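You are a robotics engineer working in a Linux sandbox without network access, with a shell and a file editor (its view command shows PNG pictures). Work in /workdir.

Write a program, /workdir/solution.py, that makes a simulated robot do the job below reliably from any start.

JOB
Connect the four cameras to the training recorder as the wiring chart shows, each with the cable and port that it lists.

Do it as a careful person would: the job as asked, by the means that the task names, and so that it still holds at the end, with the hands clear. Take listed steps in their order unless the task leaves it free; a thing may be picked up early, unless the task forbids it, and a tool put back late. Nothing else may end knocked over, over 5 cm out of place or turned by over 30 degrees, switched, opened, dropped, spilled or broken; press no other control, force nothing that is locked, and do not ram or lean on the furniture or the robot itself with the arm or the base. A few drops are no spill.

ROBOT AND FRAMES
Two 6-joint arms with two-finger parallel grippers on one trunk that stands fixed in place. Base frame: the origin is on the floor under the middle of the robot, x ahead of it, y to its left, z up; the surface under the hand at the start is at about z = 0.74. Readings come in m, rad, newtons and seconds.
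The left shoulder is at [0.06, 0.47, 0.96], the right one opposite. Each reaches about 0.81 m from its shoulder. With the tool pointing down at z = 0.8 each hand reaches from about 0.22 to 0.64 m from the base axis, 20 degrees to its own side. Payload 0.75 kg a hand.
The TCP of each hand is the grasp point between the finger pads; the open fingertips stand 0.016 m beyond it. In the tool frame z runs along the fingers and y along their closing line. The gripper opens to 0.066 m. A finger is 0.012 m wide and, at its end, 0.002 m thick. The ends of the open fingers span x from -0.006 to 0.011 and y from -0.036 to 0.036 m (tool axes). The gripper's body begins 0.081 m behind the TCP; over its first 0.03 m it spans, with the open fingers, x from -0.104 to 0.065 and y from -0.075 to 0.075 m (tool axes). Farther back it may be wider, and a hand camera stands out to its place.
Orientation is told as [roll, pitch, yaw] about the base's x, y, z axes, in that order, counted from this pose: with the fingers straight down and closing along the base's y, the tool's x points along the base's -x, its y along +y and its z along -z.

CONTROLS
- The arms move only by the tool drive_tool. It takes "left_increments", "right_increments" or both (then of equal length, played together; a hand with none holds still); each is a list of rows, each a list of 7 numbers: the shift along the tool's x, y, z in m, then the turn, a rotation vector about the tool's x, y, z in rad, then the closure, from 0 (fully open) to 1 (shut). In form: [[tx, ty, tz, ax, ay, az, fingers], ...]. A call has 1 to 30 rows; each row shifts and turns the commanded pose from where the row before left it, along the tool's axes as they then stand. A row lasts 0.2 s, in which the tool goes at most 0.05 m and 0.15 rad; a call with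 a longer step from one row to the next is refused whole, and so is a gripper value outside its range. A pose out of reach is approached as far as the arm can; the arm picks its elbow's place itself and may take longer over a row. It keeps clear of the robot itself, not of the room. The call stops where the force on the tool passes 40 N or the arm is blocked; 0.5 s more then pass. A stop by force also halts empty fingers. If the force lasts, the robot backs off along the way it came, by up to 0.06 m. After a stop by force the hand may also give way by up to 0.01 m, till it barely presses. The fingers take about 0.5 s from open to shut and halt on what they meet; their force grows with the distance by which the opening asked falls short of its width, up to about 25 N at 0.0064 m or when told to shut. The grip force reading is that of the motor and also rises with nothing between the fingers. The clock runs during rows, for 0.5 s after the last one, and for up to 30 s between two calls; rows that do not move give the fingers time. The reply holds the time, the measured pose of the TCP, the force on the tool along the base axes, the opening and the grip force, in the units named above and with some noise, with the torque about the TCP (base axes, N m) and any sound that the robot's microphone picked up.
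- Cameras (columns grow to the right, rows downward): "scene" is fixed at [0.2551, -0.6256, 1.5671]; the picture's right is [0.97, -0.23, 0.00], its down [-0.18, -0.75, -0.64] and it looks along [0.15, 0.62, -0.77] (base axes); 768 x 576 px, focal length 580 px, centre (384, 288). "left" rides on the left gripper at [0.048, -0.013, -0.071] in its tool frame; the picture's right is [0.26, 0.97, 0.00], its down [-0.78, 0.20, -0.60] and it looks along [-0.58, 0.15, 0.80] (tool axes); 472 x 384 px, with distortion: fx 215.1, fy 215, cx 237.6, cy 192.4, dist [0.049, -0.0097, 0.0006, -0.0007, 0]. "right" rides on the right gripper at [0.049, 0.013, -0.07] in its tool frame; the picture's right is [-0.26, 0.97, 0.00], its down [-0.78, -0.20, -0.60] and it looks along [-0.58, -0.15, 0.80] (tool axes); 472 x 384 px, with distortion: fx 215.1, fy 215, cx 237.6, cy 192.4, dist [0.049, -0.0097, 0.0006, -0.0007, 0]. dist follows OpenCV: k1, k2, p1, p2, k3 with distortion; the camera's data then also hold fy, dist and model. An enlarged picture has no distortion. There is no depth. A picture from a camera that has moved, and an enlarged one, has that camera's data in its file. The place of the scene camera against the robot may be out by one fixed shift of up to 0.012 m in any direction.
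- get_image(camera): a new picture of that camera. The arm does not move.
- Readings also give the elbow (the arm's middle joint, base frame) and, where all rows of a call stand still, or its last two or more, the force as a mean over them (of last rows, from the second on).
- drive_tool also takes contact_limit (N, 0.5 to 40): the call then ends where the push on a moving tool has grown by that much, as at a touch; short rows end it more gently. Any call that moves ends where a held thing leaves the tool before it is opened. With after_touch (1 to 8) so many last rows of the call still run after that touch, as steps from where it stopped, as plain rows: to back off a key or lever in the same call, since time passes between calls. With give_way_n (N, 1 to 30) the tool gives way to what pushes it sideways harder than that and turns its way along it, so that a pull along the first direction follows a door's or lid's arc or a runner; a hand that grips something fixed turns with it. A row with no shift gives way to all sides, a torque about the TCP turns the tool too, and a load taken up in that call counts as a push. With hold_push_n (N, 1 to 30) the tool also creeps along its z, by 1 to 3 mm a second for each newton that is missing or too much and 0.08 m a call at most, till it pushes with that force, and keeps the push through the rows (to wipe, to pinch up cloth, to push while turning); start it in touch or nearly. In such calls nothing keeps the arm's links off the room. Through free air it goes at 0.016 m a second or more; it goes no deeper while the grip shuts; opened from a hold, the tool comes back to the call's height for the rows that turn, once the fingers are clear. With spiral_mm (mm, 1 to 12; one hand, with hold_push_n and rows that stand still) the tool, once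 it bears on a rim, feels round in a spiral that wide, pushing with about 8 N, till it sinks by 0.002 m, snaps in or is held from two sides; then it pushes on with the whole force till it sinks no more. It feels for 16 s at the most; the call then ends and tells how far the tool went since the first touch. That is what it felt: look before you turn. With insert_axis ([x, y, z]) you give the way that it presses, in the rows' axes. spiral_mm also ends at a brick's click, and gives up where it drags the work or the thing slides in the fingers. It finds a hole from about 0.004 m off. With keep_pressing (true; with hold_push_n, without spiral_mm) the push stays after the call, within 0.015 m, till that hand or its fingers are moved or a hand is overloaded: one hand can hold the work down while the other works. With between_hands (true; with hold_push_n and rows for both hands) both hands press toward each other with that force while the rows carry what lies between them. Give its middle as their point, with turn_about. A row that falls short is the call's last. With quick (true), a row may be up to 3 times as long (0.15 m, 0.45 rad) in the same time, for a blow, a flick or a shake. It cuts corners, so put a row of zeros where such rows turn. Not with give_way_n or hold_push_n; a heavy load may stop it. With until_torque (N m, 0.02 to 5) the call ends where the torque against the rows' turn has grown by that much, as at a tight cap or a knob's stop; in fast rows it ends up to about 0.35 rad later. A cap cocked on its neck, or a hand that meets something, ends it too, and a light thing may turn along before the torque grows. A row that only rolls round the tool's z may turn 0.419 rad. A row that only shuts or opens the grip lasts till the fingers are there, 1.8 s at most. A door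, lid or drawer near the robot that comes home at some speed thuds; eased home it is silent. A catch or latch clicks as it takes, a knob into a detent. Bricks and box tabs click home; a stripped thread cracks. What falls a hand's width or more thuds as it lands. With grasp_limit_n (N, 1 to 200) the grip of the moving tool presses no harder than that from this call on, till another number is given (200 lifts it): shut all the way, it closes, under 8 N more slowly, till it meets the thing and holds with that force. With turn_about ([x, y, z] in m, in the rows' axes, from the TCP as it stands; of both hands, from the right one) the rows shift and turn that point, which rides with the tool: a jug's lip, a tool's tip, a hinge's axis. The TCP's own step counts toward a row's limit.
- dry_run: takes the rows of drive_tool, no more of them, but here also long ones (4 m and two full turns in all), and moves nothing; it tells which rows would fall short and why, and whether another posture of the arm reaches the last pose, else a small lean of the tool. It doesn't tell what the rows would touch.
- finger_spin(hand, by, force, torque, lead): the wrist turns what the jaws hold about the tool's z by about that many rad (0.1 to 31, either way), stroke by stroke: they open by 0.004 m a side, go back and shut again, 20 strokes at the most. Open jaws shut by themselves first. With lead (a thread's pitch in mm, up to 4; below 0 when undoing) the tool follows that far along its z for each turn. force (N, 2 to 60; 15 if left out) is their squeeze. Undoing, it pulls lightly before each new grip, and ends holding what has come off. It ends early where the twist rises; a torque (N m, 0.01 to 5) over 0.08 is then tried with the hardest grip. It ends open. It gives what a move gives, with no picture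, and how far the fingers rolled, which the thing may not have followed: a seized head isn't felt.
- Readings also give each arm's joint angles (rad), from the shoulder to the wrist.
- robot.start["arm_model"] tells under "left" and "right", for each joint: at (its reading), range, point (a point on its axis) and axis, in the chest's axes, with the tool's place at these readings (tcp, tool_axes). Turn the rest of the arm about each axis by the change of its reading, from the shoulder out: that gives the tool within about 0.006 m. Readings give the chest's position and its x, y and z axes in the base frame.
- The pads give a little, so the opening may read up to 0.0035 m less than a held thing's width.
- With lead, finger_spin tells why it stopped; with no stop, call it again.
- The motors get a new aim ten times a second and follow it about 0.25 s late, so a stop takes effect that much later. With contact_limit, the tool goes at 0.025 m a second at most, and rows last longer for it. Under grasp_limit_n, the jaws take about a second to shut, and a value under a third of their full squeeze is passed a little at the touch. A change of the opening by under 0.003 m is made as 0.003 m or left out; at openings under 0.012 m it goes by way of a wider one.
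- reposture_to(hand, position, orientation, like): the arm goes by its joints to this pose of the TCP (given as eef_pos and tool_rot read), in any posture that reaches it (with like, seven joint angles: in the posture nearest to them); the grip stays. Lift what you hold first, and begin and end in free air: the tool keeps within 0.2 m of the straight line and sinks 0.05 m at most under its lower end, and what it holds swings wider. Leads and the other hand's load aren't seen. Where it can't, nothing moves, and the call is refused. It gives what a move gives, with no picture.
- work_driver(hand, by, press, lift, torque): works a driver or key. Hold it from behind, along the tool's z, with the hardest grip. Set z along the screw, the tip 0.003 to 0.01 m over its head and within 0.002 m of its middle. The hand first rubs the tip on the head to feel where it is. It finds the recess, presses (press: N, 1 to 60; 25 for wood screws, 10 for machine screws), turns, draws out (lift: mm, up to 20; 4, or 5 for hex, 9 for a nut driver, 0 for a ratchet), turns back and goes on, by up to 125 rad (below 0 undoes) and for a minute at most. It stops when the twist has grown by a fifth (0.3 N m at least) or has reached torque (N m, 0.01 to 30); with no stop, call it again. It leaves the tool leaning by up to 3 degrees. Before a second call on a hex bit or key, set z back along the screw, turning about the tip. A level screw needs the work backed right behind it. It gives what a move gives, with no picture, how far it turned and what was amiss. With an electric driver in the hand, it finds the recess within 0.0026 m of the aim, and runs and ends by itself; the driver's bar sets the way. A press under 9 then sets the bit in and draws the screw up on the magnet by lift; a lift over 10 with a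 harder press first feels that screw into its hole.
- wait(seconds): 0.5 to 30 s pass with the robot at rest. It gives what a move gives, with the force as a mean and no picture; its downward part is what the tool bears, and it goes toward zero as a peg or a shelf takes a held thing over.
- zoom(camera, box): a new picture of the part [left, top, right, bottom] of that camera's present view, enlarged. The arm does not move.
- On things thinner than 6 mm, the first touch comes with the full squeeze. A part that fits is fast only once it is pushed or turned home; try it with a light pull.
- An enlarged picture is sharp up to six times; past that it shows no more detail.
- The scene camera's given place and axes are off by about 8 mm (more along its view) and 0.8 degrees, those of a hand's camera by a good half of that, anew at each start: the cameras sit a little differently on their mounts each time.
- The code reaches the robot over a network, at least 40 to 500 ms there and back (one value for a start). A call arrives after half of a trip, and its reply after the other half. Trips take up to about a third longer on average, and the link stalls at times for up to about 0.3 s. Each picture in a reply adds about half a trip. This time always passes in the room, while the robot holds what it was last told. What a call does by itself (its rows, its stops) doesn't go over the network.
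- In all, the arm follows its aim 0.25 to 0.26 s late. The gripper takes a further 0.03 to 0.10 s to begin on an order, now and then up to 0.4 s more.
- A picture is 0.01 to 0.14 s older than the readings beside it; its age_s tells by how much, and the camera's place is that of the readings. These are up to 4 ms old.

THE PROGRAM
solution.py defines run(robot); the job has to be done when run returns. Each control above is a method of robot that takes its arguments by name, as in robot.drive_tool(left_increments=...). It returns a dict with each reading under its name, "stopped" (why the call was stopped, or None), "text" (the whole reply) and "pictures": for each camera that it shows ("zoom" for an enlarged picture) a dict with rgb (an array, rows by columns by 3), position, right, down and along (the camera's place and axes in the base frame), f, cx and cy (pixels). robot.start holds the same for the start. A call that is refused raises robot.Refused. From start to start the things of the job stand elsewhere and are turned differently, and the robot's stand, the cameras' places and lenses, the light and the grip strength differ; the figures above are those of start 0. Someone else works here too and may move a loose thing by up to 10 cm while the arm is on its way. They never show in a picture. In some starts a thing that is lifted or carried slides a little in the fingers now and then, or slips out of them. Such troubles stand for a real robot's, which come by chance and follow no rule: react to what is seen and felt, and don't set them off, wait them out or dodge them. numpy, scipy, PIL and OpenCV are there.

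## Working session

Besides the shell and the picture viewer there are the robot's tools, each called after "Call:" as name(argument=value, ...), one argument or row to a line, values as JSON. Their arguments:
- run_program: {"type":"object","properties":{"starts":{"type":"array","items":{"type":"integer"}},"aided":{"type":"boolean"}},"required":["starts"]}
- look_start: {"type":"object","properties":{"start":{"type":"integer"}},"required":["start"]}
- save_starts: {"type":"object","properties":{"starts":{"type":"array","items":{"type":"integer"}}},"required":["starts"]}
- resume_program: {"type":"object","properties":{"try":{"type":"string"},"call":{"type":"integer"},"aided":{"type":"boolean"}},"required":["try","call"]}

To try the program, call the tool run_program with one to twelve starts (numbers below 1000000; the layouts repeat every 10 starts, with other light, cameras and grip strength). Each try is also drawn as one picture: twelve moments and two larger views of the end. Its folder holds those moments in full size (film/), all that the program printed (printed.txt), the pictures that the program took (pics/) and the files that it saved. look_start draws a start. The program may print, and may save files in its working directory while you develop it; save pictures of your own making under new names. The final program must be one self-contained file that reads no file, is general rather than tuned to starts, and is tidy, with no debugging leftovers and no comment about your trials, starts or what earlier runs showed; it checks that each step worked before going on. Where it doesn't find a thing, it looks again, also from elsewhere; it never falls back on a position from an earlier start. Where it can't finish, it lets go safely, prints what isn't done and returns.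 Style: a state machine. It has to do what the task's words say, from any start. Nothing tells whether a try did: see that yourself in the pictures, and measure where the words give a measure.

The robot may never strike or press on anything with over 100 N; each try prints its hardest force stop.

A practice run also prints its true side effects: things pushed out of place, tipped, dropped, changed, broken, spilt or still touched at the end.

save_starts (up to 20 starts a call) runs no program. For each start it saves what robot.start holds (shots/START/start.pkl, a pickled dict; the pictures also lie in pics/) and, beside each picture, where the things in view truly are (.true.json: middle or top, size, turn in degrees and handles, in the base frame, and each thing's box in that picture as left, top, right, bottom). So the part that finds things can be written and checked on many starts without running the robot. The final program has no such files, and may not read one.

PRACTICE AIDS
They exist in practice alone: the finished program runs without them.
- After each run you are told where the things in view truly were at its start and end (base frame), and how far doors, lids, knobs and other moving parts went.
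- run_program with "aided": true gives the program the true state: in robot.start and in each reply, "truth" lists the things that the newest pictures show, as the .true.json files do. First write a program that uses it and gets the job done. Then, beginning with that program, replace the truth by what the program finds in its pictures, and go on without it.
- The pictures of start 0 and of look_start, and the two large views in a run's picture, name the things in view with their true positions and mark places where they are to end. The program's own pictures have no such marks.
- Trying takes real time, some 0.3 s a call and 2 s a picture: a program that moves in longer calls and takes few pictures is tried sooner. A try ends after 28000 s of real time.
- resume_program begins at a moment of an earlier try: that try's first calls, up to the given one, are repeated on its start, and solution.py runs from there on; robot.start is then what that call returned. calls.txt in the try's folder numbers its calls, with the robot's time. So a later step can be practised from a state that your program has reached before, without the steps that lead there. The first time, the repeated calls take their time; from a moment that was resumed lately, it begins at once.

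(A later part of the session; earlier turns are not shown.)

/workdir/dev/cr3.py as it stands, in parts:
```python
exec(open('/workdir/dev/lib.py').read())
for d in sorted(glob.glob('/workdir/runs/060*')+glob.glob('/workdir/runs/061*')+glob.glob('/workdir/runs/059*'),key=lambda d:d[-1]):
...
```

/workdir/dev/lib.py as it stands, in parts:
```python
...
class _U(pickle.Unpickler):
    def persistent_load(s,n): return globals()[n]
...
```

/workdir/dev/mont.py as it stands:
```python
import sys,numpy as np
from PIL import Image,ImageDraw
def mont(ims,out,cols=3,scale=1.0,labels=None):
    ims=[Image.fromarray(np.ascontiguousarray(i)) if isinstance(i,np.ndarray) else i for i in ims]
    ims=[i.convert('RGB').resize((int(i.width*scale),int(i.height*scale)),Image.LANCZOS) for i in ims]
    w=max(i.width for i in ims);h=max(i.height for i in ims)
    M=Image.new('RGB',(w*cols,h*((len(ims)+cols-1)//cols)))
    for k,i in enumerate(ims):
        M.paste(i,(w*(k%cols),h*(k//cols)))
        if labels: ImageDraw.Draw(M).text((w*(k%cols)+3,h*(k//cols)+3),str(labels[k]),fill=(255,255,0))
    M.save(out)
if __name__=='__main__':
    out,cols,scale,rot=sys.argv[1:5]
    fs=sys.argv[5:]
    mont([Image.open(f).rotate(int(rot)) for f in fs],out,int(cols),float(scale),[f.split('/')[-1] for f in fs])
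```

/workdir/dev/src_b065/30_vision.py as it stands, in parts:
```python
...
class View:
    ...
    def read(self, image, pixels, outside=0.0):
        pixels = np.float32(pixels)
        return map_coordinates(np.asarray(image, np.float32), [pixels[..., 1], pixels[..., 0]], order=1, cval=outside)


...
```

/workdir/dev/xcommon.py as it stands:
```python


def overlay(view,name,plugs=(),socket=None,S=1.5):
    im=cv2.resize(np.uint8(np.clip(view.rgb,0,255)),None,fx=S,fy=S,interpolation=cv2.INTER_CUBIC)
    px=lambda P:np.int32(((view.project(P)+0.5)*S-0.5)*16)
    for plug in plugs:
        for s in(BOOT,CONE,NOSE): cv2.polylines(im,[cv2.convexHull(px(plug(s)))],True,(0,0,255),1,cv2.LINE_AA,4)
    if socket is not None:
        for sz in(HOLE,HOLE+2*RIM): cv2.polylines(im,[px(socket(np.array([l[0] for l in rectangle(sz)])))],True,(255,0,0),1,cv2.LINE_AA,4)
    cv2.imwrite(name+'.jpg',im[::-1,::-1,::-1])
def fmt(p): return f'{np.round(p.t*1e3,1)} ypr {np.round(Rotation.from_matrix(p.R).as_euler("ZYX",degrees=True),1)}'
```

View /tmp/m.png

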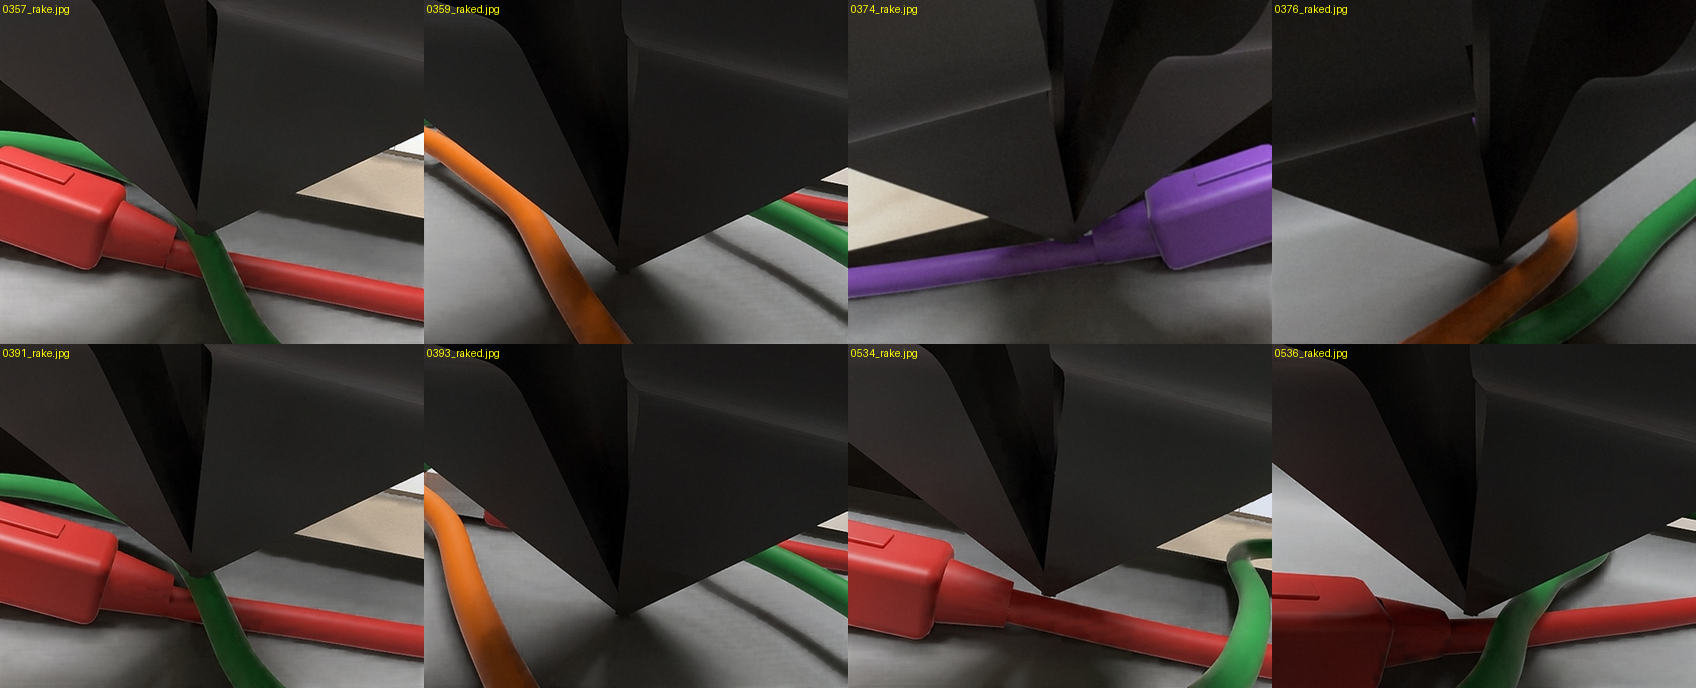

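```bash
cd /workdir; cat src/55_plan.py
```

```text
# ---------------------------------------------------------------- choosing what to take, and how

SEATED_DEPTH = NOSE_LENGTH
HOVER, NEAREST_PLACE = 0.11, 0.27
TAILS = (1, 3, 5, 7, 9, 12, 15, 18, 22, 26)


class Grip:
    """A way to pinch a lying plug or cable: the fingers tilted along it, skewed across it and rolled
    about it. Shutting them squares it up."""

    def __init__(self, tilt, skew=0, roll=0, best_tilt=25):
        self.tilt, self.roll, self.square = tilt, roll * DEG, skew == 0 and roll == 0
        self.R = turn(Z * skew * DEG) @ turn(X * roll * DEG) @ turn(-Y * tilt * DEG) @ FINGERS_DOWN
        self.span = BOOT_WIDTH / np.cos(skew * DEG) + 10 * MM * abs(np.tan(skew * DEG))
        self.cost = abs(tilt - best_tilt) / 12 + (abs(skew) / 18) ** 1.3 + (abs(roll) / 20) ** 1.3
        self.tool = self.placed(self.span + 10 * MM)
        self.held = self.tool.inverse if self.square else Grip(tilt).held
        self.name = (tilt, skew, roll)  #D

    def cost_at(self, roll):
        """What the grip costs on a plug that is rolled so far, or on a cable (None).
        Fingers far askew would jam on a plug's edges, and pass over a cable."""
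        if roll is None:
            return self.cost + 6 * (abs(self.roll) > 20 * DEG)
        askew = abs(wrap(4 * (roll - self.roll))) / 4
        by_its_faces = abs(half_wrap(roll - self.roll)) > 45 * DEG
        return self.cost + (askew / (14 * DEG)) ** 1.3 + 3 * by_its_faces + 20 * (askew > 24 * DEG)

    def placed(self, opening, back=0.0, roll=0.0):
        """The tool, its fingertips just over the bench, in the frame that the plug would have if it were not rolled."""
        tips = np.vstack([finger_corners(side, opening, 0)[:4] for side in (1, -1)]) @ self.R.T
        height, closing = 1.2 * MM - BOOT_HEIGHT / 2 - tips[:, 2].min(), self.R[:, 1]
        middle = BOOT_MIDDLE - X * back - tips.mean(0)
        middle += closing * closing[2] * (rise_for(roll) - height - tips[:, 2].mean()) / (1 - closing[2] ** 2)
        return Pose([middle[0], middle[1], height], self.R)

    def fitted(self, view, others, plug):
        """The opening and the place along the plug that keep the fingertips clearest of other things:
        the share of their way that is covered, the opening, and how far back from the boot's middle."""
        ways = []
        for margin, back in product((12 * MM, 9 * MM, 6 * MM), (0, 3 * MM, 6 * MM, -3 * MM * (self.tilt > 22))):
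            opening = self.span + margin
            sweep = lattice(np.linspace(-6.5, 6.5, 7) * MM, np.linspace(-1, 1, 25) * (opening / 2 + 3.5 * MM), [0]) @ self.R.T
            covered = view.read(others, view.project(plug(sweep * [1, 1, 0] + BOOT_MIDDLE - [back, 0, 2 * MM]))).mean()
            ways.append((covered + 3 * abs(back) - 3 * margin, covered, opening, back))
        return min(ways)[1:]


PLUG_GRIPS = [Grip(tilt, skew, roll) for tilt, skew, roll in product(
    (25, 32, 40, 21, 17, 8, -5, -20, -35), (0, 15, -15, 30, -30, 42, -42, 54, -54),
    (0, 9, -9, 17, -17, 26, -26, 35, -35, 44, -44, 53, -53, 62, -62)) if abs(tilt) + abs(roll) < 68]
CABLE_GRIPS = [Grip(*angles, 8) for angles in product((8, 25, -12, -30), (0, 25, -25), (0, 12, -12, 24, -24, 36, -36))]
RAKE, RAKE_BEFORE = Grip(38), STAND_X + 0.045


def backed(tool, distance):
    return tool @ Pose(-Z * distance)


def at_socket(socket_pose, held, depth, aside=0.0, up=0.0):
    """The tool's pose that puts the held plug's tip that deep into a socket."""
    return socket_pose @ Pose([depth - NOSE_LENGTH, aside, up]) @ held.inverse


def insertion_cost(hand, socket, held, spare=0.0):
    """How awkward it is to plug in with the plug held so; infinite where the hand cannot."""
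    home, before = (at_socket(socket.pose, held, depth) for depth in (SEATED_DEPTH, -0.04))
    if not (hand.can(home, spare / 2, spare) and hand.can(before, spare, spare)):
        return np.inf
    stretch = np.linalg.norm(home(-Z * WRIST_TO_TCP) - hand.chain.shoulder)
    return (100 * max(0, stretch - 0.545) + 12 * max(0, 0.25 - hand.posture(before)[4])
            + 2 * socket.setbacks[hand.side])


def inserters(socket, hands):
    """The hands and square grips that serve for a socket, with how much worse each is than the best."""
    costs = {(hand, grip): grip.cost + insertion_cost(hand, socket, grip.held, 2 * MM)
             + sum(3 * np.isinf(insertion_cost(hand, socket, grip.held @ pitched(slip))) for slip in (-3 * DEG, 3 * DEG))
             for hand in hands for grip in PLUG_GRIPS if grip.square}
    return {way: cost - min(costs.values()) for way, cost in costs.items() if cost < np.inf}


def can_take(hand, plug, grip, spare=4 * MM):
    return ((plug @ grip.tool)(GRIPPER_BODY)[:, 2].min() > TABLE_Z + 8 * MM
            and all(hand.can(backed(plug @ grip.tool, distance), 3 * MM + spare, spare) for distance in (0, 0.04, HOVER)))


def rake_spot(plug, twist=0.0):
    """Where to aim the grip that rakes a plug off the stand: facing that, just beyond the plug's cable."""
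    return level(plug(CONE_END - X * 6 * MM) - X * 0.01, np.pi + twist) @ Pose(-BOOT_MIDDLE)


def other_things(view, cable, plug):
    """Where the picture shows cables, other than the plug (or the stretch of cable) at that pose."""
    own = grow(view.mask(*(plug(solid) for solid in (BOOT, CONE, NOSE, STUB))), 1 + 0.7 * MM * view.scale(plug.t))
    return np.float32(view.coloured & ~(own & grow(cable.pixels(view), 2)))


class Sighting:
    """A cable's loose end, with the trail behind it and how doubtful it is: the pose of its plug or, where that
    is hidden, of the last that shows of the cable. mate is the cable's other plug, if that shows too,
    and leash how far the end may go from a seated one."""

    def __init__(self, cable, pose, trail, doubt, hidden=False):
        self.cable, self.pose, self.trail, self.doubt = cable, pose, trail, doubt
        self.hidden, self.mate, self.leash = hidden, None, 0.45


def on_bench(view, point):
    """Where on the bench a point above it seems to lie."""
    return view.hit(view.project(point), Z * LYING_Z, Z)


def vivid(view, chosen, least=VIVID):
    """Those of the chosen pixels that are of a strong colour, less the thin fringes where two colours meet."""
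    return cv2.morphologyEx(np.uint8(chosen & (view.saturation > least) & ~view.fingers), cv2.MORPH_OPEN, np.ones((3, 3)))


def bench_points(view, chosen):
    """The points on the bench behind those of the chosen pixels that are vivid."""
    return view.hit(np.argwhere(vivid(view, chosen)[::3, ::3])[:, ::-1] * 3, Z * LYING_Z, Z)


def loose_plugs(views, cable, devices, expected=None):
    """The cable's loose plugs that the last of the pictures shows; seated ones and mirror images are left out."""
    view, sightings = views[-1], []
    plugs = find_plugs(view, cable)
    if expected:
        plugs.append(best_heading(view, plug_evidence(view, cable), expected(BOOT_MIDDLE),
                                  expected.heading + np.arange(-12, 13, 4) * DEG, 0.015))
    seated = [on_bench(view, seat(way * BOOT_MIDDLE)) for seat in cable.seats for way in (1, -1)]
    for score, pose in plugs:
        middle = pose(BOOT_MIDDLE)
        apart = 0.008 + 0.035 * np.linalg.norm(middle - view.camera.t)
        if clearance(devices, middle[None]) < 0 or any(np.linalg.norm(middle - seat) < apart for seat in seated):
            continue
        fit = fit_plug(view, cable, pose, 3 * MM, 0)
        if fit.share > 0.4:
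            trail = max((trace_cable(seen, plug_evidence(seen, cable), pose, 28) for seen in views), key=len)
            doubt = 8 * max(0, 0.85 - score) + 10 * max(0, 0.8 - fit.share)
            doubt *= 1 + 3 * sum(np.linalg.norm(place - pose.t) < 0.06 for place in cable.mirages)
            sightings.append(Sighting(cable, pose, trail, doubt))
    sightings.sort(key=lambda sighting: sighting.doubt)
    sightings = [sighting for k, sighting in enumerate(sightings) if all(
        np.linalg.norm(sighting.pose(BOOT_MIDDLE) - other.pose(BOOT_MIDDLE)) > 12 * MM for other in sightings[:k])]
    sightings = sightings[:len(cable.open_sockets)]
    if len(sightings) == 2:
        sightings[0].mate, sightings[1].mate = sightings[1].pose, sightings[0].pose
    return sightings


def cable_trails(view, cable):
    """Trails along all that shows of a cable, in both directions."""
    evidence, points = plug_evidence(view, cable), bench_points(view, cable.pixels(view))
    trails = [trace_cable(view, evidence, level(point, heading * DEG) @ Pose(-CONE_END), 65)
              for point in points[::len(points) // 10 + 1] for heading in range(0, 360, 60)]
    return sorted((trail for trail in trails if len(trail) > 8), key=len, reverse=True)


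def course(points):
    """Poses a centimetre apart along a row of points, facing the way to the first."""
    lengths = np.r_[0, np.cumsum(np.linalg.norm(np.diff(points, axis=0), axis=1))]
    points = np.transpose([np.interp(np.arange(0, lengths[-1], 0.01), lengths, axis) for axis in points.T])
    ahead = -gaussian_filter1d(points, 1.2, axis=0, order=1, mode='nearest')
    return [level(point, np.arctan2(way[1], way[0])) for point, way in zip(points, ahead)]


def hidden_ends(views, cable):
    """The places where the cable ends or passes out of sight, first the one farthest along it from its seated plug.
    Short gaps, where it runs under something, are bridged."""
    points = np.vstack([bench_points(view, cable.pixels(view)) for view in views])
    points = np.unique(np.round(points[np.linalg.norm(points[:, :2], axis=1) < 0.8] / (5 * MM)), axis=0) * 5 * MM
    if len(points) < 20:
        return []
    tree, ends = cKDTree(points), []
    links = minimum_spanning_tree(tree.sparse_distance_matrix(tree, 0.06)).maximum(tree.sparse_distance_matrix(tree, 0.013))
    seats = [on_bench(view, seat(CONE_END)) for seat in cable.seats for view in views]
    known = list(tree.query(seats or [np.median(points, 0)])[1])
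    from_seat = dijkstra(links, False, known, min_only=True) if seats else np.ones(len(points))
    for doubt in (3, 9 if seats else 3):
        lengths, before, _ = dijkstra(links, False, known, True, min_only=True)
        path = [np.nan_to_num(lengths, posinf=0).argmax()]
        while before[path[-1]] >= 0 and from_seat[path[-1]] > 0.1:
            path.append(before[path[-1]])
        known += path
        if lengths[path[0]] - lengths[path[-1]] > 0.05:
            end, *back = course(points[path])
            ends.append(Sighting(cable, end, back[2:], doubt, hidden=True))
            ends[-1].leash = min(ends[-1].leash, from_seat[path[0]] - 0.03)
    return ends


def lane_of(views, cable, middle):
    """How far ahead the cable lies near the middle of the bench."""
    points = np.vstack([middle] + [bench_points(view, cable.pixels(view)) for view in views])
    return np.median(points[np.abs(points[:, 1]) < 0.27, 0])


def among_devices(views, cable, middle):
    """Whether a part of the cable lies between or on the devices."""
    return sum(np.all(np.abs(bench_points(view, cable.pixels(view)) - middle - X * 0.26) < [0.06, 0.45, 1], axis=1).sum()
               for view in views) > 30


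def crossings(views, cables):
    """Where one cable passes over another, by (upper, lower); the upper one cuts the lower one's picture in pieces."""
    found = []
    for view, (upper, lower) in product(views, permutations(cables, 2)):
        count, labels = cv2.connectedComponents(vivid(view, lower.pixels(view)))
        above, beside = (grow(upper.pixels(view), pixels) for pixels in (2, 5))
        ends = [np.argwhere(beside & (labels == k)) for k in range(1, count) if np.sum(labels == k) > 40]
        for one, other in combinations(filter(len, ends), 2):
            gaps, nearest = cKDTree(one).query(other)
            row, column = (other[gaps.argmin()] + one[nearest[gaps.argmin()]]) // 2
            point = view.hit([column, row], Z * LYING_Z, Z)
            if gaps.min() < 0.055 * view.scale(point) and above[row, column]:
                dbg('over', upper.name, lower.name, np.round(point[:2], 3), round(gaps.min()))  #D
                found.append(((upper, lower), point))
    return dict(sorted(found, key=lambda crossing: -abs(crossing[1][1])))


class Hook:
    """Two cables that are hooked into each other at a point. They come apart when the plug of the leg that lies on top
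    is carried across the other's nearest leg. Bearings about the point count from that leg, the way the plug has to go."""

    def __init__(self, upper, lower, point):
        self.cables, self.point, self.way, self.moves_left = (upper, lower), point, 0, 6

    def heading(self, place):
        return np.arctan2(*(place - self.point)[1::-1])

    def ends(self, sightings):
        """The two plugs that have to change places; None if they do not show."""
        pairs = list(product(*([end for end in sightings if end.cable is cable and end.doubt < 4] for cable in self.cables)))
        if pairs and not self.way:
            angle, ends = min(((wrap(self.heading(lower.pose.t) - self.heading(upper.pose.t)), (upper, lower))
                               for upper, lower in pairs), key=lambda pair: abs(pair[0]))
            self.way = np.copysign(1, angle)
            for end in ends:
                end.cable.laid = [end.pose.t]
        return min(pairs, key=lambda ends: sum(np.linalg.norm(end.pose.t - end.cable.laid[-1]) for end in ends), default=None)

    def next_move(self, upper, lower, farthest):
        """The plug to move next and where to, or None once they are apart. Where the stand leaves no room
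        beyond the lower leg, that is shifted first, and before it the upper one if that is in its way."""
        def bearing(place):
            return self.way * wrap(self.heading(place) - self.heading(lower.pose.t))

        def swung(end, angle):
            reach = np.linalg.norm(end.pose.t - self.point) + 0.01
            return level(self.point, self.heading(lower.pose.t) + self.way * angle) @ Pose(X * reach)

        gap = 0.022 / min(np.linalg.norm(end.pose.t - self.point) for end in (upper, lower))
        now, wish = bearing(upper.pose.t), np.clip(bearing(lower.mate.t) / 2 if lower.mate else 0, gap, 2 * gap)
        best = max((angle for angle in np.linspace(wish, now, 40)
                    if NEAREST_PLACE - 0.015 < swung(upper, angle).t[0] < farthest), default=now)
        dbg('hook', [c.name for c in self.cables], np.round(upper.pose.t[:2], 3), np.round(lower.pose.t[:2], 3), 'gap now wish best', np.round(np.array([gap, now, wish, best]) / DEG, 1))  #D
        if now > gap / 2:
            return None
        if best > 0.8 * gap:
            return upper, swung(upper, best)
        if best - now > 2.2 * gap:
            return lower, swung(lower, now + gap)
        return upper, swung(upper, best - 3.2 * gap)


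def standing_plug(view, socket):
    """The pose of the cable's plug if the picture shows it standing in the socket, all the way or not; else None."""
    if not view.inside(view.project(socket.pose(BOOT))).all():
        return None
    own = socket.cable.pixels(view)
    others = view.fingers | grow(view.coloured & ~own, 1)
    fit = max((fit_edges(view, plug_model(socket.cable, others, False), socket.pose @ Pose(-X * gap * MM),
                         [5 * MM, 2 * MM, 0.7 * MM, 0.02, 0.02, 0.04], (10, 7, 5, 3, 2, 2)) for gap in (0, 5, 10)),
              key=lambda fit: fit.count)
    boot = view.mask(fit.pose(BOOT)) & ~others
    dbg('shows', socket.name, round(own[boot].mean(), 2), boot.sum(), fit.count, round(fit.share, 2), np.round(socket.pose.inverse(fit.pose.t) / MM, 1))  #D
    return fit.pose if fit.share > 0.6 and boot.sum() > 500 and own[boot].mean() > 0.7 else None


def leaning_point(view, cable):
    """Where the cable shows against the face of the stand, or None."""
    pixels = np.argwhere(vivid(view, cable.pixels(view), 1.2 * VIVID))[:, ::-1]
    points = view.hit(pixels[view.ray(pixels)[:, 0] < 0], STAND_FOOT, X)
    points = points[(np.abs(points - STAND_FOOT - Z * 0.033) < [1, 0.45, 0.034]).all(1)]
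    dbg('lean', cable.name, len(points), np.round(points.max(0), 3) if len(points) else '')  #D
    return np.median(points, 0) if len(points) > 15 else None


def leg_pinches(view, cable, hand, apex):
    """The ways to pinch a leg of the cable's loop a little before its apex, as (cost, spot, grip)."""
    spots = [pose @ Pose(-BOOT_MIDDLE) for trail in cable_trails(view, cable)[:4] for pose in trail[2:-2]
             if np.linalg.norm(pose.t - apex) < 0.17]
    grips = sorted((grip for grip in CABLE_GRIPS if not grip.roll), key=lambda grip: grip.cost)
    return [(grip.cost + 30 * grip.fitted(view, other_things(view, cable, spot), spot)[0] + 3 * abs(spot.R[1, 0])
             + 50 * abs(spot(BOOT_MIDDLE)[0] - STAND_X - 0.075)
             + sum(2 * (np.linalg.norm(place - spot.t) < 0.04) for place, _ in cable.tried), spot, grip)
            for spot in spots for grip in islice((grip for grip in grips if can_take(hand, spot, grip)), 1)]


class Pick:
    """A plan to take a plug for a socket: by its boot, or by its cable so many centimetres behind it (tail).
    final is the grip with which the same hand plugs it in; without one the plug is only moved to a better place."""

    def __init__(self, sighting, socket, hand, grip, spot, tail, cost, final=None):
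        self.socket, self.hand, self.grip, self.spot, self.tail, self.final = socket, hand, grip, spot, tail, final
        self.sighting, self.regrips_left = sighting, 2
        self.plug, self.cable, self.trail = sighting.pose, sighting.cable, [] if tail else sighting.trail
        self.origin, self.hover = self.plug.t, backed(spot @ grip.tool, HOVER)
        self.doubt = sighting.doubt + sum(1.5 + 4 * (way in (tail, None)) for place, way in self.cable.tried
                                          if np.linalg.norm(place - self.origin) < 0.03)
        self.cost = cost + self.doubt + (tail and 4 + tail / 4) + (0 if final else 3 + 2 * len(self.cable.laid))
        self.cost += sum(socket.setbacks.values()) + 12 * np.linalg.norm(socket.pose.t - self.origin)
        urgent = socket.begun or (grip is RAKE and self.doubt < 8)
        place = 0.3 if self.cable.astray else self.cable.turn
        self.cost += 0 if urgent else 170 - 120 * self.origin[0] if socket.framed else 45 + 15 * place
        other, = (s for s in self.cable.sockets if s is not socket)
        if socket.begun and self.cable.laid:
            self.cost += 8 * (np.linalg.norm(self.origin - self.cable.laid[-1]) > 0.06)
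        elif sighting.mate and other.pose:
            mate_on_left = self.plug.inverse(sighting.mate.t)[1] > 0
            self.cost += 8 * (mate_on_left != (other.pose.t[1] > socket.pose.t[1]))


def plan_picks(sighting, hands, views):
    """All ways to go on with a loose end toward its cable's next socket."""
    spots = {tail: sighting.trail[tail] @ Pose(-BOOT_MIDDLE) for tail in TAILS if tail < len(sighting.trail) - 1
             and clearance([box for box in hands[0].obstacles if box is not STAND], sighting.trail[tail].t[None]) > 0.025}
    socket = sighting.cable.open_sockets[0]
    ways, picks = inserters(socket, hands), []
    for tail, spot in (spots if sighting.hidden else {0: sighting.pose, **spots}).items():
        view = max(views, key=lambda view: view.scale(spot.t) * (view.read(view.fingers, view.project(spot(BOOT)), 1).max() < 1))
        others, roll = other_things(view, sighting.cable, spot), None if tail else sighting.cable.roll
        grips = sorted(CABLE_GRIPS if tail else PLUG_GRIPS, key=lambda grip: grip.cost_at(roll))[:250]
        for hand in hands if ways else ():
            for grip in islice((grip for grip in grips if can_take(hand, spot, grip)), 1 if tail else 14):
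                cost = grip.cost_at(roll) + 30 * grip.fitted(view, others, spot)[0]
                cost += sighting.hidden * 80 * max(0, spot.t[0] - socket.pose.t[0] + 0.1)
                picks.append(Pick(sighting, socket, hand, grip, spot, tail, cost))
                finals = {square: more - square.cost if square.tilt == grip.tilt else more + 2
                          for (inserter, square), more in ways.items() if inserter is hand}
                if finals and not tail and not sighting.cable.goal and abs(half_wrap(roll - grip.roll)) < 45 * DEG:
                    final = min(finals, key=finals.get)
                    picks.append(Pick(sighting, socket, hand, grip, spot, tail, cost + finals[final], final))
    spot, along_stand = rake_spot(sighting.pose), abs(sighting.pose.R[0, 0]) < 0.7
    if sighting.cable.seats and not sighting.hidden and along_stand and sighting.pose(BOOT_MIDDLE)[0] < RAKE_BEFORE:
        picks += [Pick(sighting, socket, hand, RAKE, spot, 0, 0) for hand in hands if hand.can(backed(spot @ RAKE.tool, 0.06))]
    return picks


def next_takers(pick, hands):
    """The hands that serve well for the pick's socket, with the grips in which they would take the plug.
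    A twisted cable rolls its plug back the same way wherever that is laid."""
    return [(hand, min((grip for grip in PLUG_GRIPS if grip.tilt == square.tilt), key=lambda grip: grip.cost_at(pick.cable.roll)))
            for (hand, square), cost in inserters(pick.socket, hands).items() if cost < 1.2]


def room_around(pick, views):
    """A function that tells how far other cables, and the seated end of its own, stay from the plug at some place."""
    points = [np.zeros(3)] + [bench_points(view, ~pick.cable.pixels(view)) for view in views]
    for view, seat in product(views, pick.cable.seats):
        own = bench_points(view, pick.cable.pixels(view))
        points.append(own[np.linalg.norm(own - seat.t, axis=1) < 0.12])
    others, plug = cKDTree(np.vstack(points)), lattice([-0.025, -0.01, 0.01], [0], [0])
    return lambda place: others.query(place(plug))[0].min()


def overreach(pick, place):
    """The cost of taking what is held so far from its cable's seated end that it might pull on that."""
    back = pick.tail * 0.01
    return sum(100 * max(0, np.linalg.norm(place(-X * back) - seat.t)
                         - max(pick.sighting.leash - back, np.linalg.norm(pick.spot.t - seat.t))) for seat in pick.cable.seats)


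def resting_places(pick, views):
    """Places to leave the plug at, each with its cost: best clear, on the way to its socket, and with the cable
    drawn out straight behind it. Turning the plug the wrong way round would curl the cable up, and turning
    a hidden end far would wind the rest of it round the fingers."""
    def cost(place):
        pull, shift = place(-X * 0.05) - anchor, np.linalg.norm(place.t - pick.plug.t)
        curl = abs(place.heading - chord - wrap(np.arctan2(pull[1], pull[0]) - chord)) / (40 * DEG)
        return (10 * abs(shift - 0.05) + 6 * np.linalg.norm(place.t - pick.socket.pose.t) + overreach(pick, place)
                + (30 + 60 * abs(pick.cable.roll)) * max(0, 0.12 - np.linalg.norm(pull))
                + 120 * max(0, 0.04 - room(place)) + curl * min(curl, 3)
                + pick.sighting.hidden * 8 * max(0, abs(wrap(place.heading - pick.plug.heading)) - 60 * DEG)
                + sum(40 * max(0, 0.08 - np.linalg.norm(place.t - earlier)) for earlier in pick.cable.laid))

    trail = [pick.plug @ Pose(CONE_END)] + pick.trail[1:14]
    anchor, room = trail[-1](-X * 0.01 * (14 - len(trail))), room_around(pick, views)
    way = np.unwrap([pose.heading for pose in trail])[-1]
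    chord = way + wrap(np.arctan2(*(pick.plug.t - anchor)[1::-1]) - way)
    places = [level([x, y, LYING_Z], heading * DEG) for x, y, heading in lattice(
        np.arange(NEAREST_PLACE, 0.46, 0.02), np.arange(-0.36, 0.37, 0.02), np.arange(-120, 121, 15))]
    return [(cost(place), place) for place in places]


def nearby_places(pick, views, goal):
    """Places to put the plug down at, each with its cost: best just clear, and near the goal."""
    room, shifts = room_around(pick, views), np.arange(-0.15, 0.151, 0.015)
    places = [(20 * np.hypot(x, y) + abs(angle) / 40, level(np.r_[goal.t[:2] + [x, y], LYING_Z], goal.heading + angle * DEG))
              for x, y, angle in lattice(shifts, shifts, np.arange(-90, 91, 15))]
    return [(cost + 400 * max(0, 0.018 - room(place)), place) for cost, place in places]


def can_leave(hand, held, place, takers):
    """Whether the hand can set the plug down there, and one of the takers, if any are named, can have it."""
    tool = place @ held.inverse
    return (clearance(hand.obstacles, place(np.array([NOSE_TIP, CONE_END]) + Z * 0.025)) > 0.03
            and all(hand.can(tool.shifted(Z * z), 0.012, 4 * MM) for z in (0, 0.06))
            and (not takers or any(can_take(taker, place, grip, 0.012) for taker, grip in takers)))
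```

```bash
cd /workdir; grep -n "pickle" dev/*.py src/*.py | head -20; sed -n 40,60p dev/lib.py | cut -c1-200; grep -n "" runs/066_start303/dbg.txt | awk -F'[][]' '$2>=376 && $2<=470' | grep -E "survey|##" | cut -c1-220
```

```text
dev/a1.py:4:L=pickle.load(open(sys.argv[1]+'/log.pkl','rb')); st=pickle.load(open('shots/0/start.pkl','rb'))
dev/a17.py:4:  st=pickle.load(open(f'../shots/{s}/start.pkl','rb'))
dev/a17.py:11:st=pickle.load(open(f'../shots/0/start.pkl','rb')); v=View(st['pictures']['scene'])
dev/a5.py:33:        st=pickle.load(open(f'shots/{i}/start.pkl','rb'))
dev/a5.py:35:    st=pickle.load(open('shots/5/start.pkl','rb')); L=pickle.load(open('runs/005_start5/log.pkl','rb'))
dev/a6.py:7:    st=pickle.load(open(f'shots/{i}/start.pkl','rb')); v=View(st['pictures'][h]); v.p,v.R=mount(st,h); w=0.066; t=np.zeros(3); v.gray=np.log(v.gray+10)*80
dev/a6.py:12:L=pickle.load(open('runs/006_start0/log.pkl','rb'))
dev/a8.py:4:    st=pickle.load(open(f'shots/{i}/start.pkl','rb')); line=f'{i:2d} '
dev/a9.py:1:import sys,pickle;sys.path.insert(0,'dev')
dev/a9.py:5:L=pickle.load(open('runs/006_start0/log.pkl','rb'))
dev/c10.py:29:pickle.dump(([(b[4].t,b[4].R) for b in ok],[(b[4].t,b[4].R,b[5]) for b in bad]),open('/tmp/body.pkl','wb'))
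dev/ch2.py:18:pickle.dump(R,open('/tmp/charts.pkl','wb')); print(len(R),sum(len(o) for _,o in R))
dev/ch3.py:2:R=pickle.load(open('/tmp/charts.pkl','rb'))
dev/explib.py:1:import numpy as np, pickle, time
dev/explib.py:38:    def save(s): pickle.dump(LOG,open('log.pkl','wb'))
dev/jl.py:1:import pickle,glob,sys,numpy as np
dev/jl.py:3:d=glob.glob(f'/workdir/runs/{sys.argv[1]}*')[0]; log=pickle.load(open(d+'/log.pkl','rb'))[1]
dev/lib.py:1:import pickle,glob,sys,os,json
dev/lib.py:11:    return pickle.load(open(d+"/log.pkl","rb"))[:2]
dev/lib.py:36:class _U(pickle.Unpickler):
    start,log,snaps=pickle.load(open(d+'/log.pkl','rb'))
    k=sorted(snaps)[0] if idx is None else idx
    return _U(_io.BytesIO(snaps[k][1])).load()
class Replay:
    """view(i): the View of call i with the calibration of the last snapshot before it; .job is that snapshot."""
    def __init__(s,run):
        s.dir=glob.glob(f'/workdir/runs/{run}*')[0]
        s.start,s.log,s.snaps=pickle.load(open(s.dir+'/log.pkl','rb'))
        s.lines=[(int(l[1:l.index(']')]),l[l.index(']')+1:].strip()) for l in open(s.dir+'/dbg.txt') if l.startswith('[')]
        s.base=s.lines[0][0] if s.lines[0][1].startswith('-- survey') or s.lines[0][1].startswith('-- inspect') else 0
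    def zoom(s,camera,box): return {'pictures':{'zoom':pic(s.e[3])}}
    def view(s,i):
        k=max((k for k in s.snaps if k<=i),default=min(s.snaps)); s.job=_U(_io.BytesIO(s.snaps[k][1])).load()
        for h in s.job.hands:
            if isinstance(h.offset,np.ndarray): h.offset=Pose(h.offset)
        rd=s.job.hand.readings
        for e in s.log[(k if k<=i else 0)-s.base:i-s.base]:
            if e[0]!='zoom': rd.update(e[3])
        s.e=s.log[i-1-s.base]; s.hand=[h for h in s.job.hands if h.side==s.e[2]['camera']][0]; s.hand.robot=s
        return s.hand.look(np.array([.4,0,.75]),2)
    def cable(s,i):
356:[377] ## let go
357:[379] -- survey t 637 cpu 43
358:[381] survey right 0 -0.11 [('green', 0, 0.306, -0.253, -84)]
359:[383] survey right 0 0.11 [('orange', 0, 0.457, 0.068, -40), ('red', 0, 0.215, 0.065, -80)]
361:[384] ## rake the red cable's recorder port left [0.215 0.065] -80 11.7
367:[394] ## let go
368:[396] -- survey t 672 cpu 44
369:[398] survey left 0 0.11 [('orange', 0, 0.454, 0.061, -40), ('red', 0, 0.217, 0.063, -80)]
370:[400] survey left 0 -0.11 [('green', 0, 0.305, -0.257, -84)]
372:[400] ## pick the orange cable's recorder port left (25, 15, 0) relay0 [0.454 0.061] -40 120.6
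386:[412] ## lay down  [430.  -60.  745.5] ypr [-45.   0.   0.] mend 1
388:[414] ## let go
389:[418] -- survey t 706 cpu 47
390:[420] survey left 0 0.11 [('red', 0.1, 0.211, 0.065, -84)]
391:[422] survey left 0 -0.11 [('orange', 0, 0.458, -0.081, -56), ('green', 0, 0.305, -0.257, -84)]
393:[423] ## pick the orange cable's recorder port right (32, 30, 0) direct32 [ 0.458 -0.081] -56 3.1
427:[455] ## home the orange cable's recorder port [13.7 -0.9  0.7] face 0.9
430:[459] -- survey t 772 cpu 51
431:[461] survey right 0 -0.11 [('green', 0, 0.308, -0.251, -84)]
432:[463] survey right 0 0.11 [('red', 0, 0.212, 0.067, -84)]
434:[463] ## pick the green cable's recorder port right (25, 0, 0) relay0 [ 0.308 -0.251] -84 140.3
```

```bash
cd /workdir; sed -n 34,42p dev/lib.py | cut -c1-220; python3 - <<'E'
s=open('/workdir/dev/lib.py').read()
i=s.index('class _U(pickle.Unpickler):')
j=s.index('\n',s.index('def find_class',i))
print(repr(s[i:j+200]))
E
```

```text
dbg=say=shot=checkpoint=lambda *a,**k:None
import io as _io
class _U(pickle.Unpickler):
    def persistent_load(s,n): return globals()[n]
def snap(run,idx=None):
    d=glob.glob(f'/workdir/runs/{run}*')[0]
    start,log,snaps=pickle.load(open(d+'/log.pkl','rb'))
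    k=sorted(snaps)[0] if idx is None else idx
    return _U(_io.BytesIO(snaps[k][1])).load()Traceback (most recent call last):
  File "<stdin>", line 3, in <module>
ValueError: substring not found
```

```bash
cd /workdir; python3 - <<'E'
s=open('/workdir/dev/lib.py').read()
s=s.replace("    def persistent_load(s,n): return globals()[n]\n","    def persistent_load(s,n): return globals()[n]\n    def find_class(s,m,n): return Exception if n=='Refused' else super().find_class(m,n)\n")
open('/workdir/dev/lib.py','w').write(s)
E
python3 dev/story.py 066_start303 300 620 3 700
```

```text
(no output)
```

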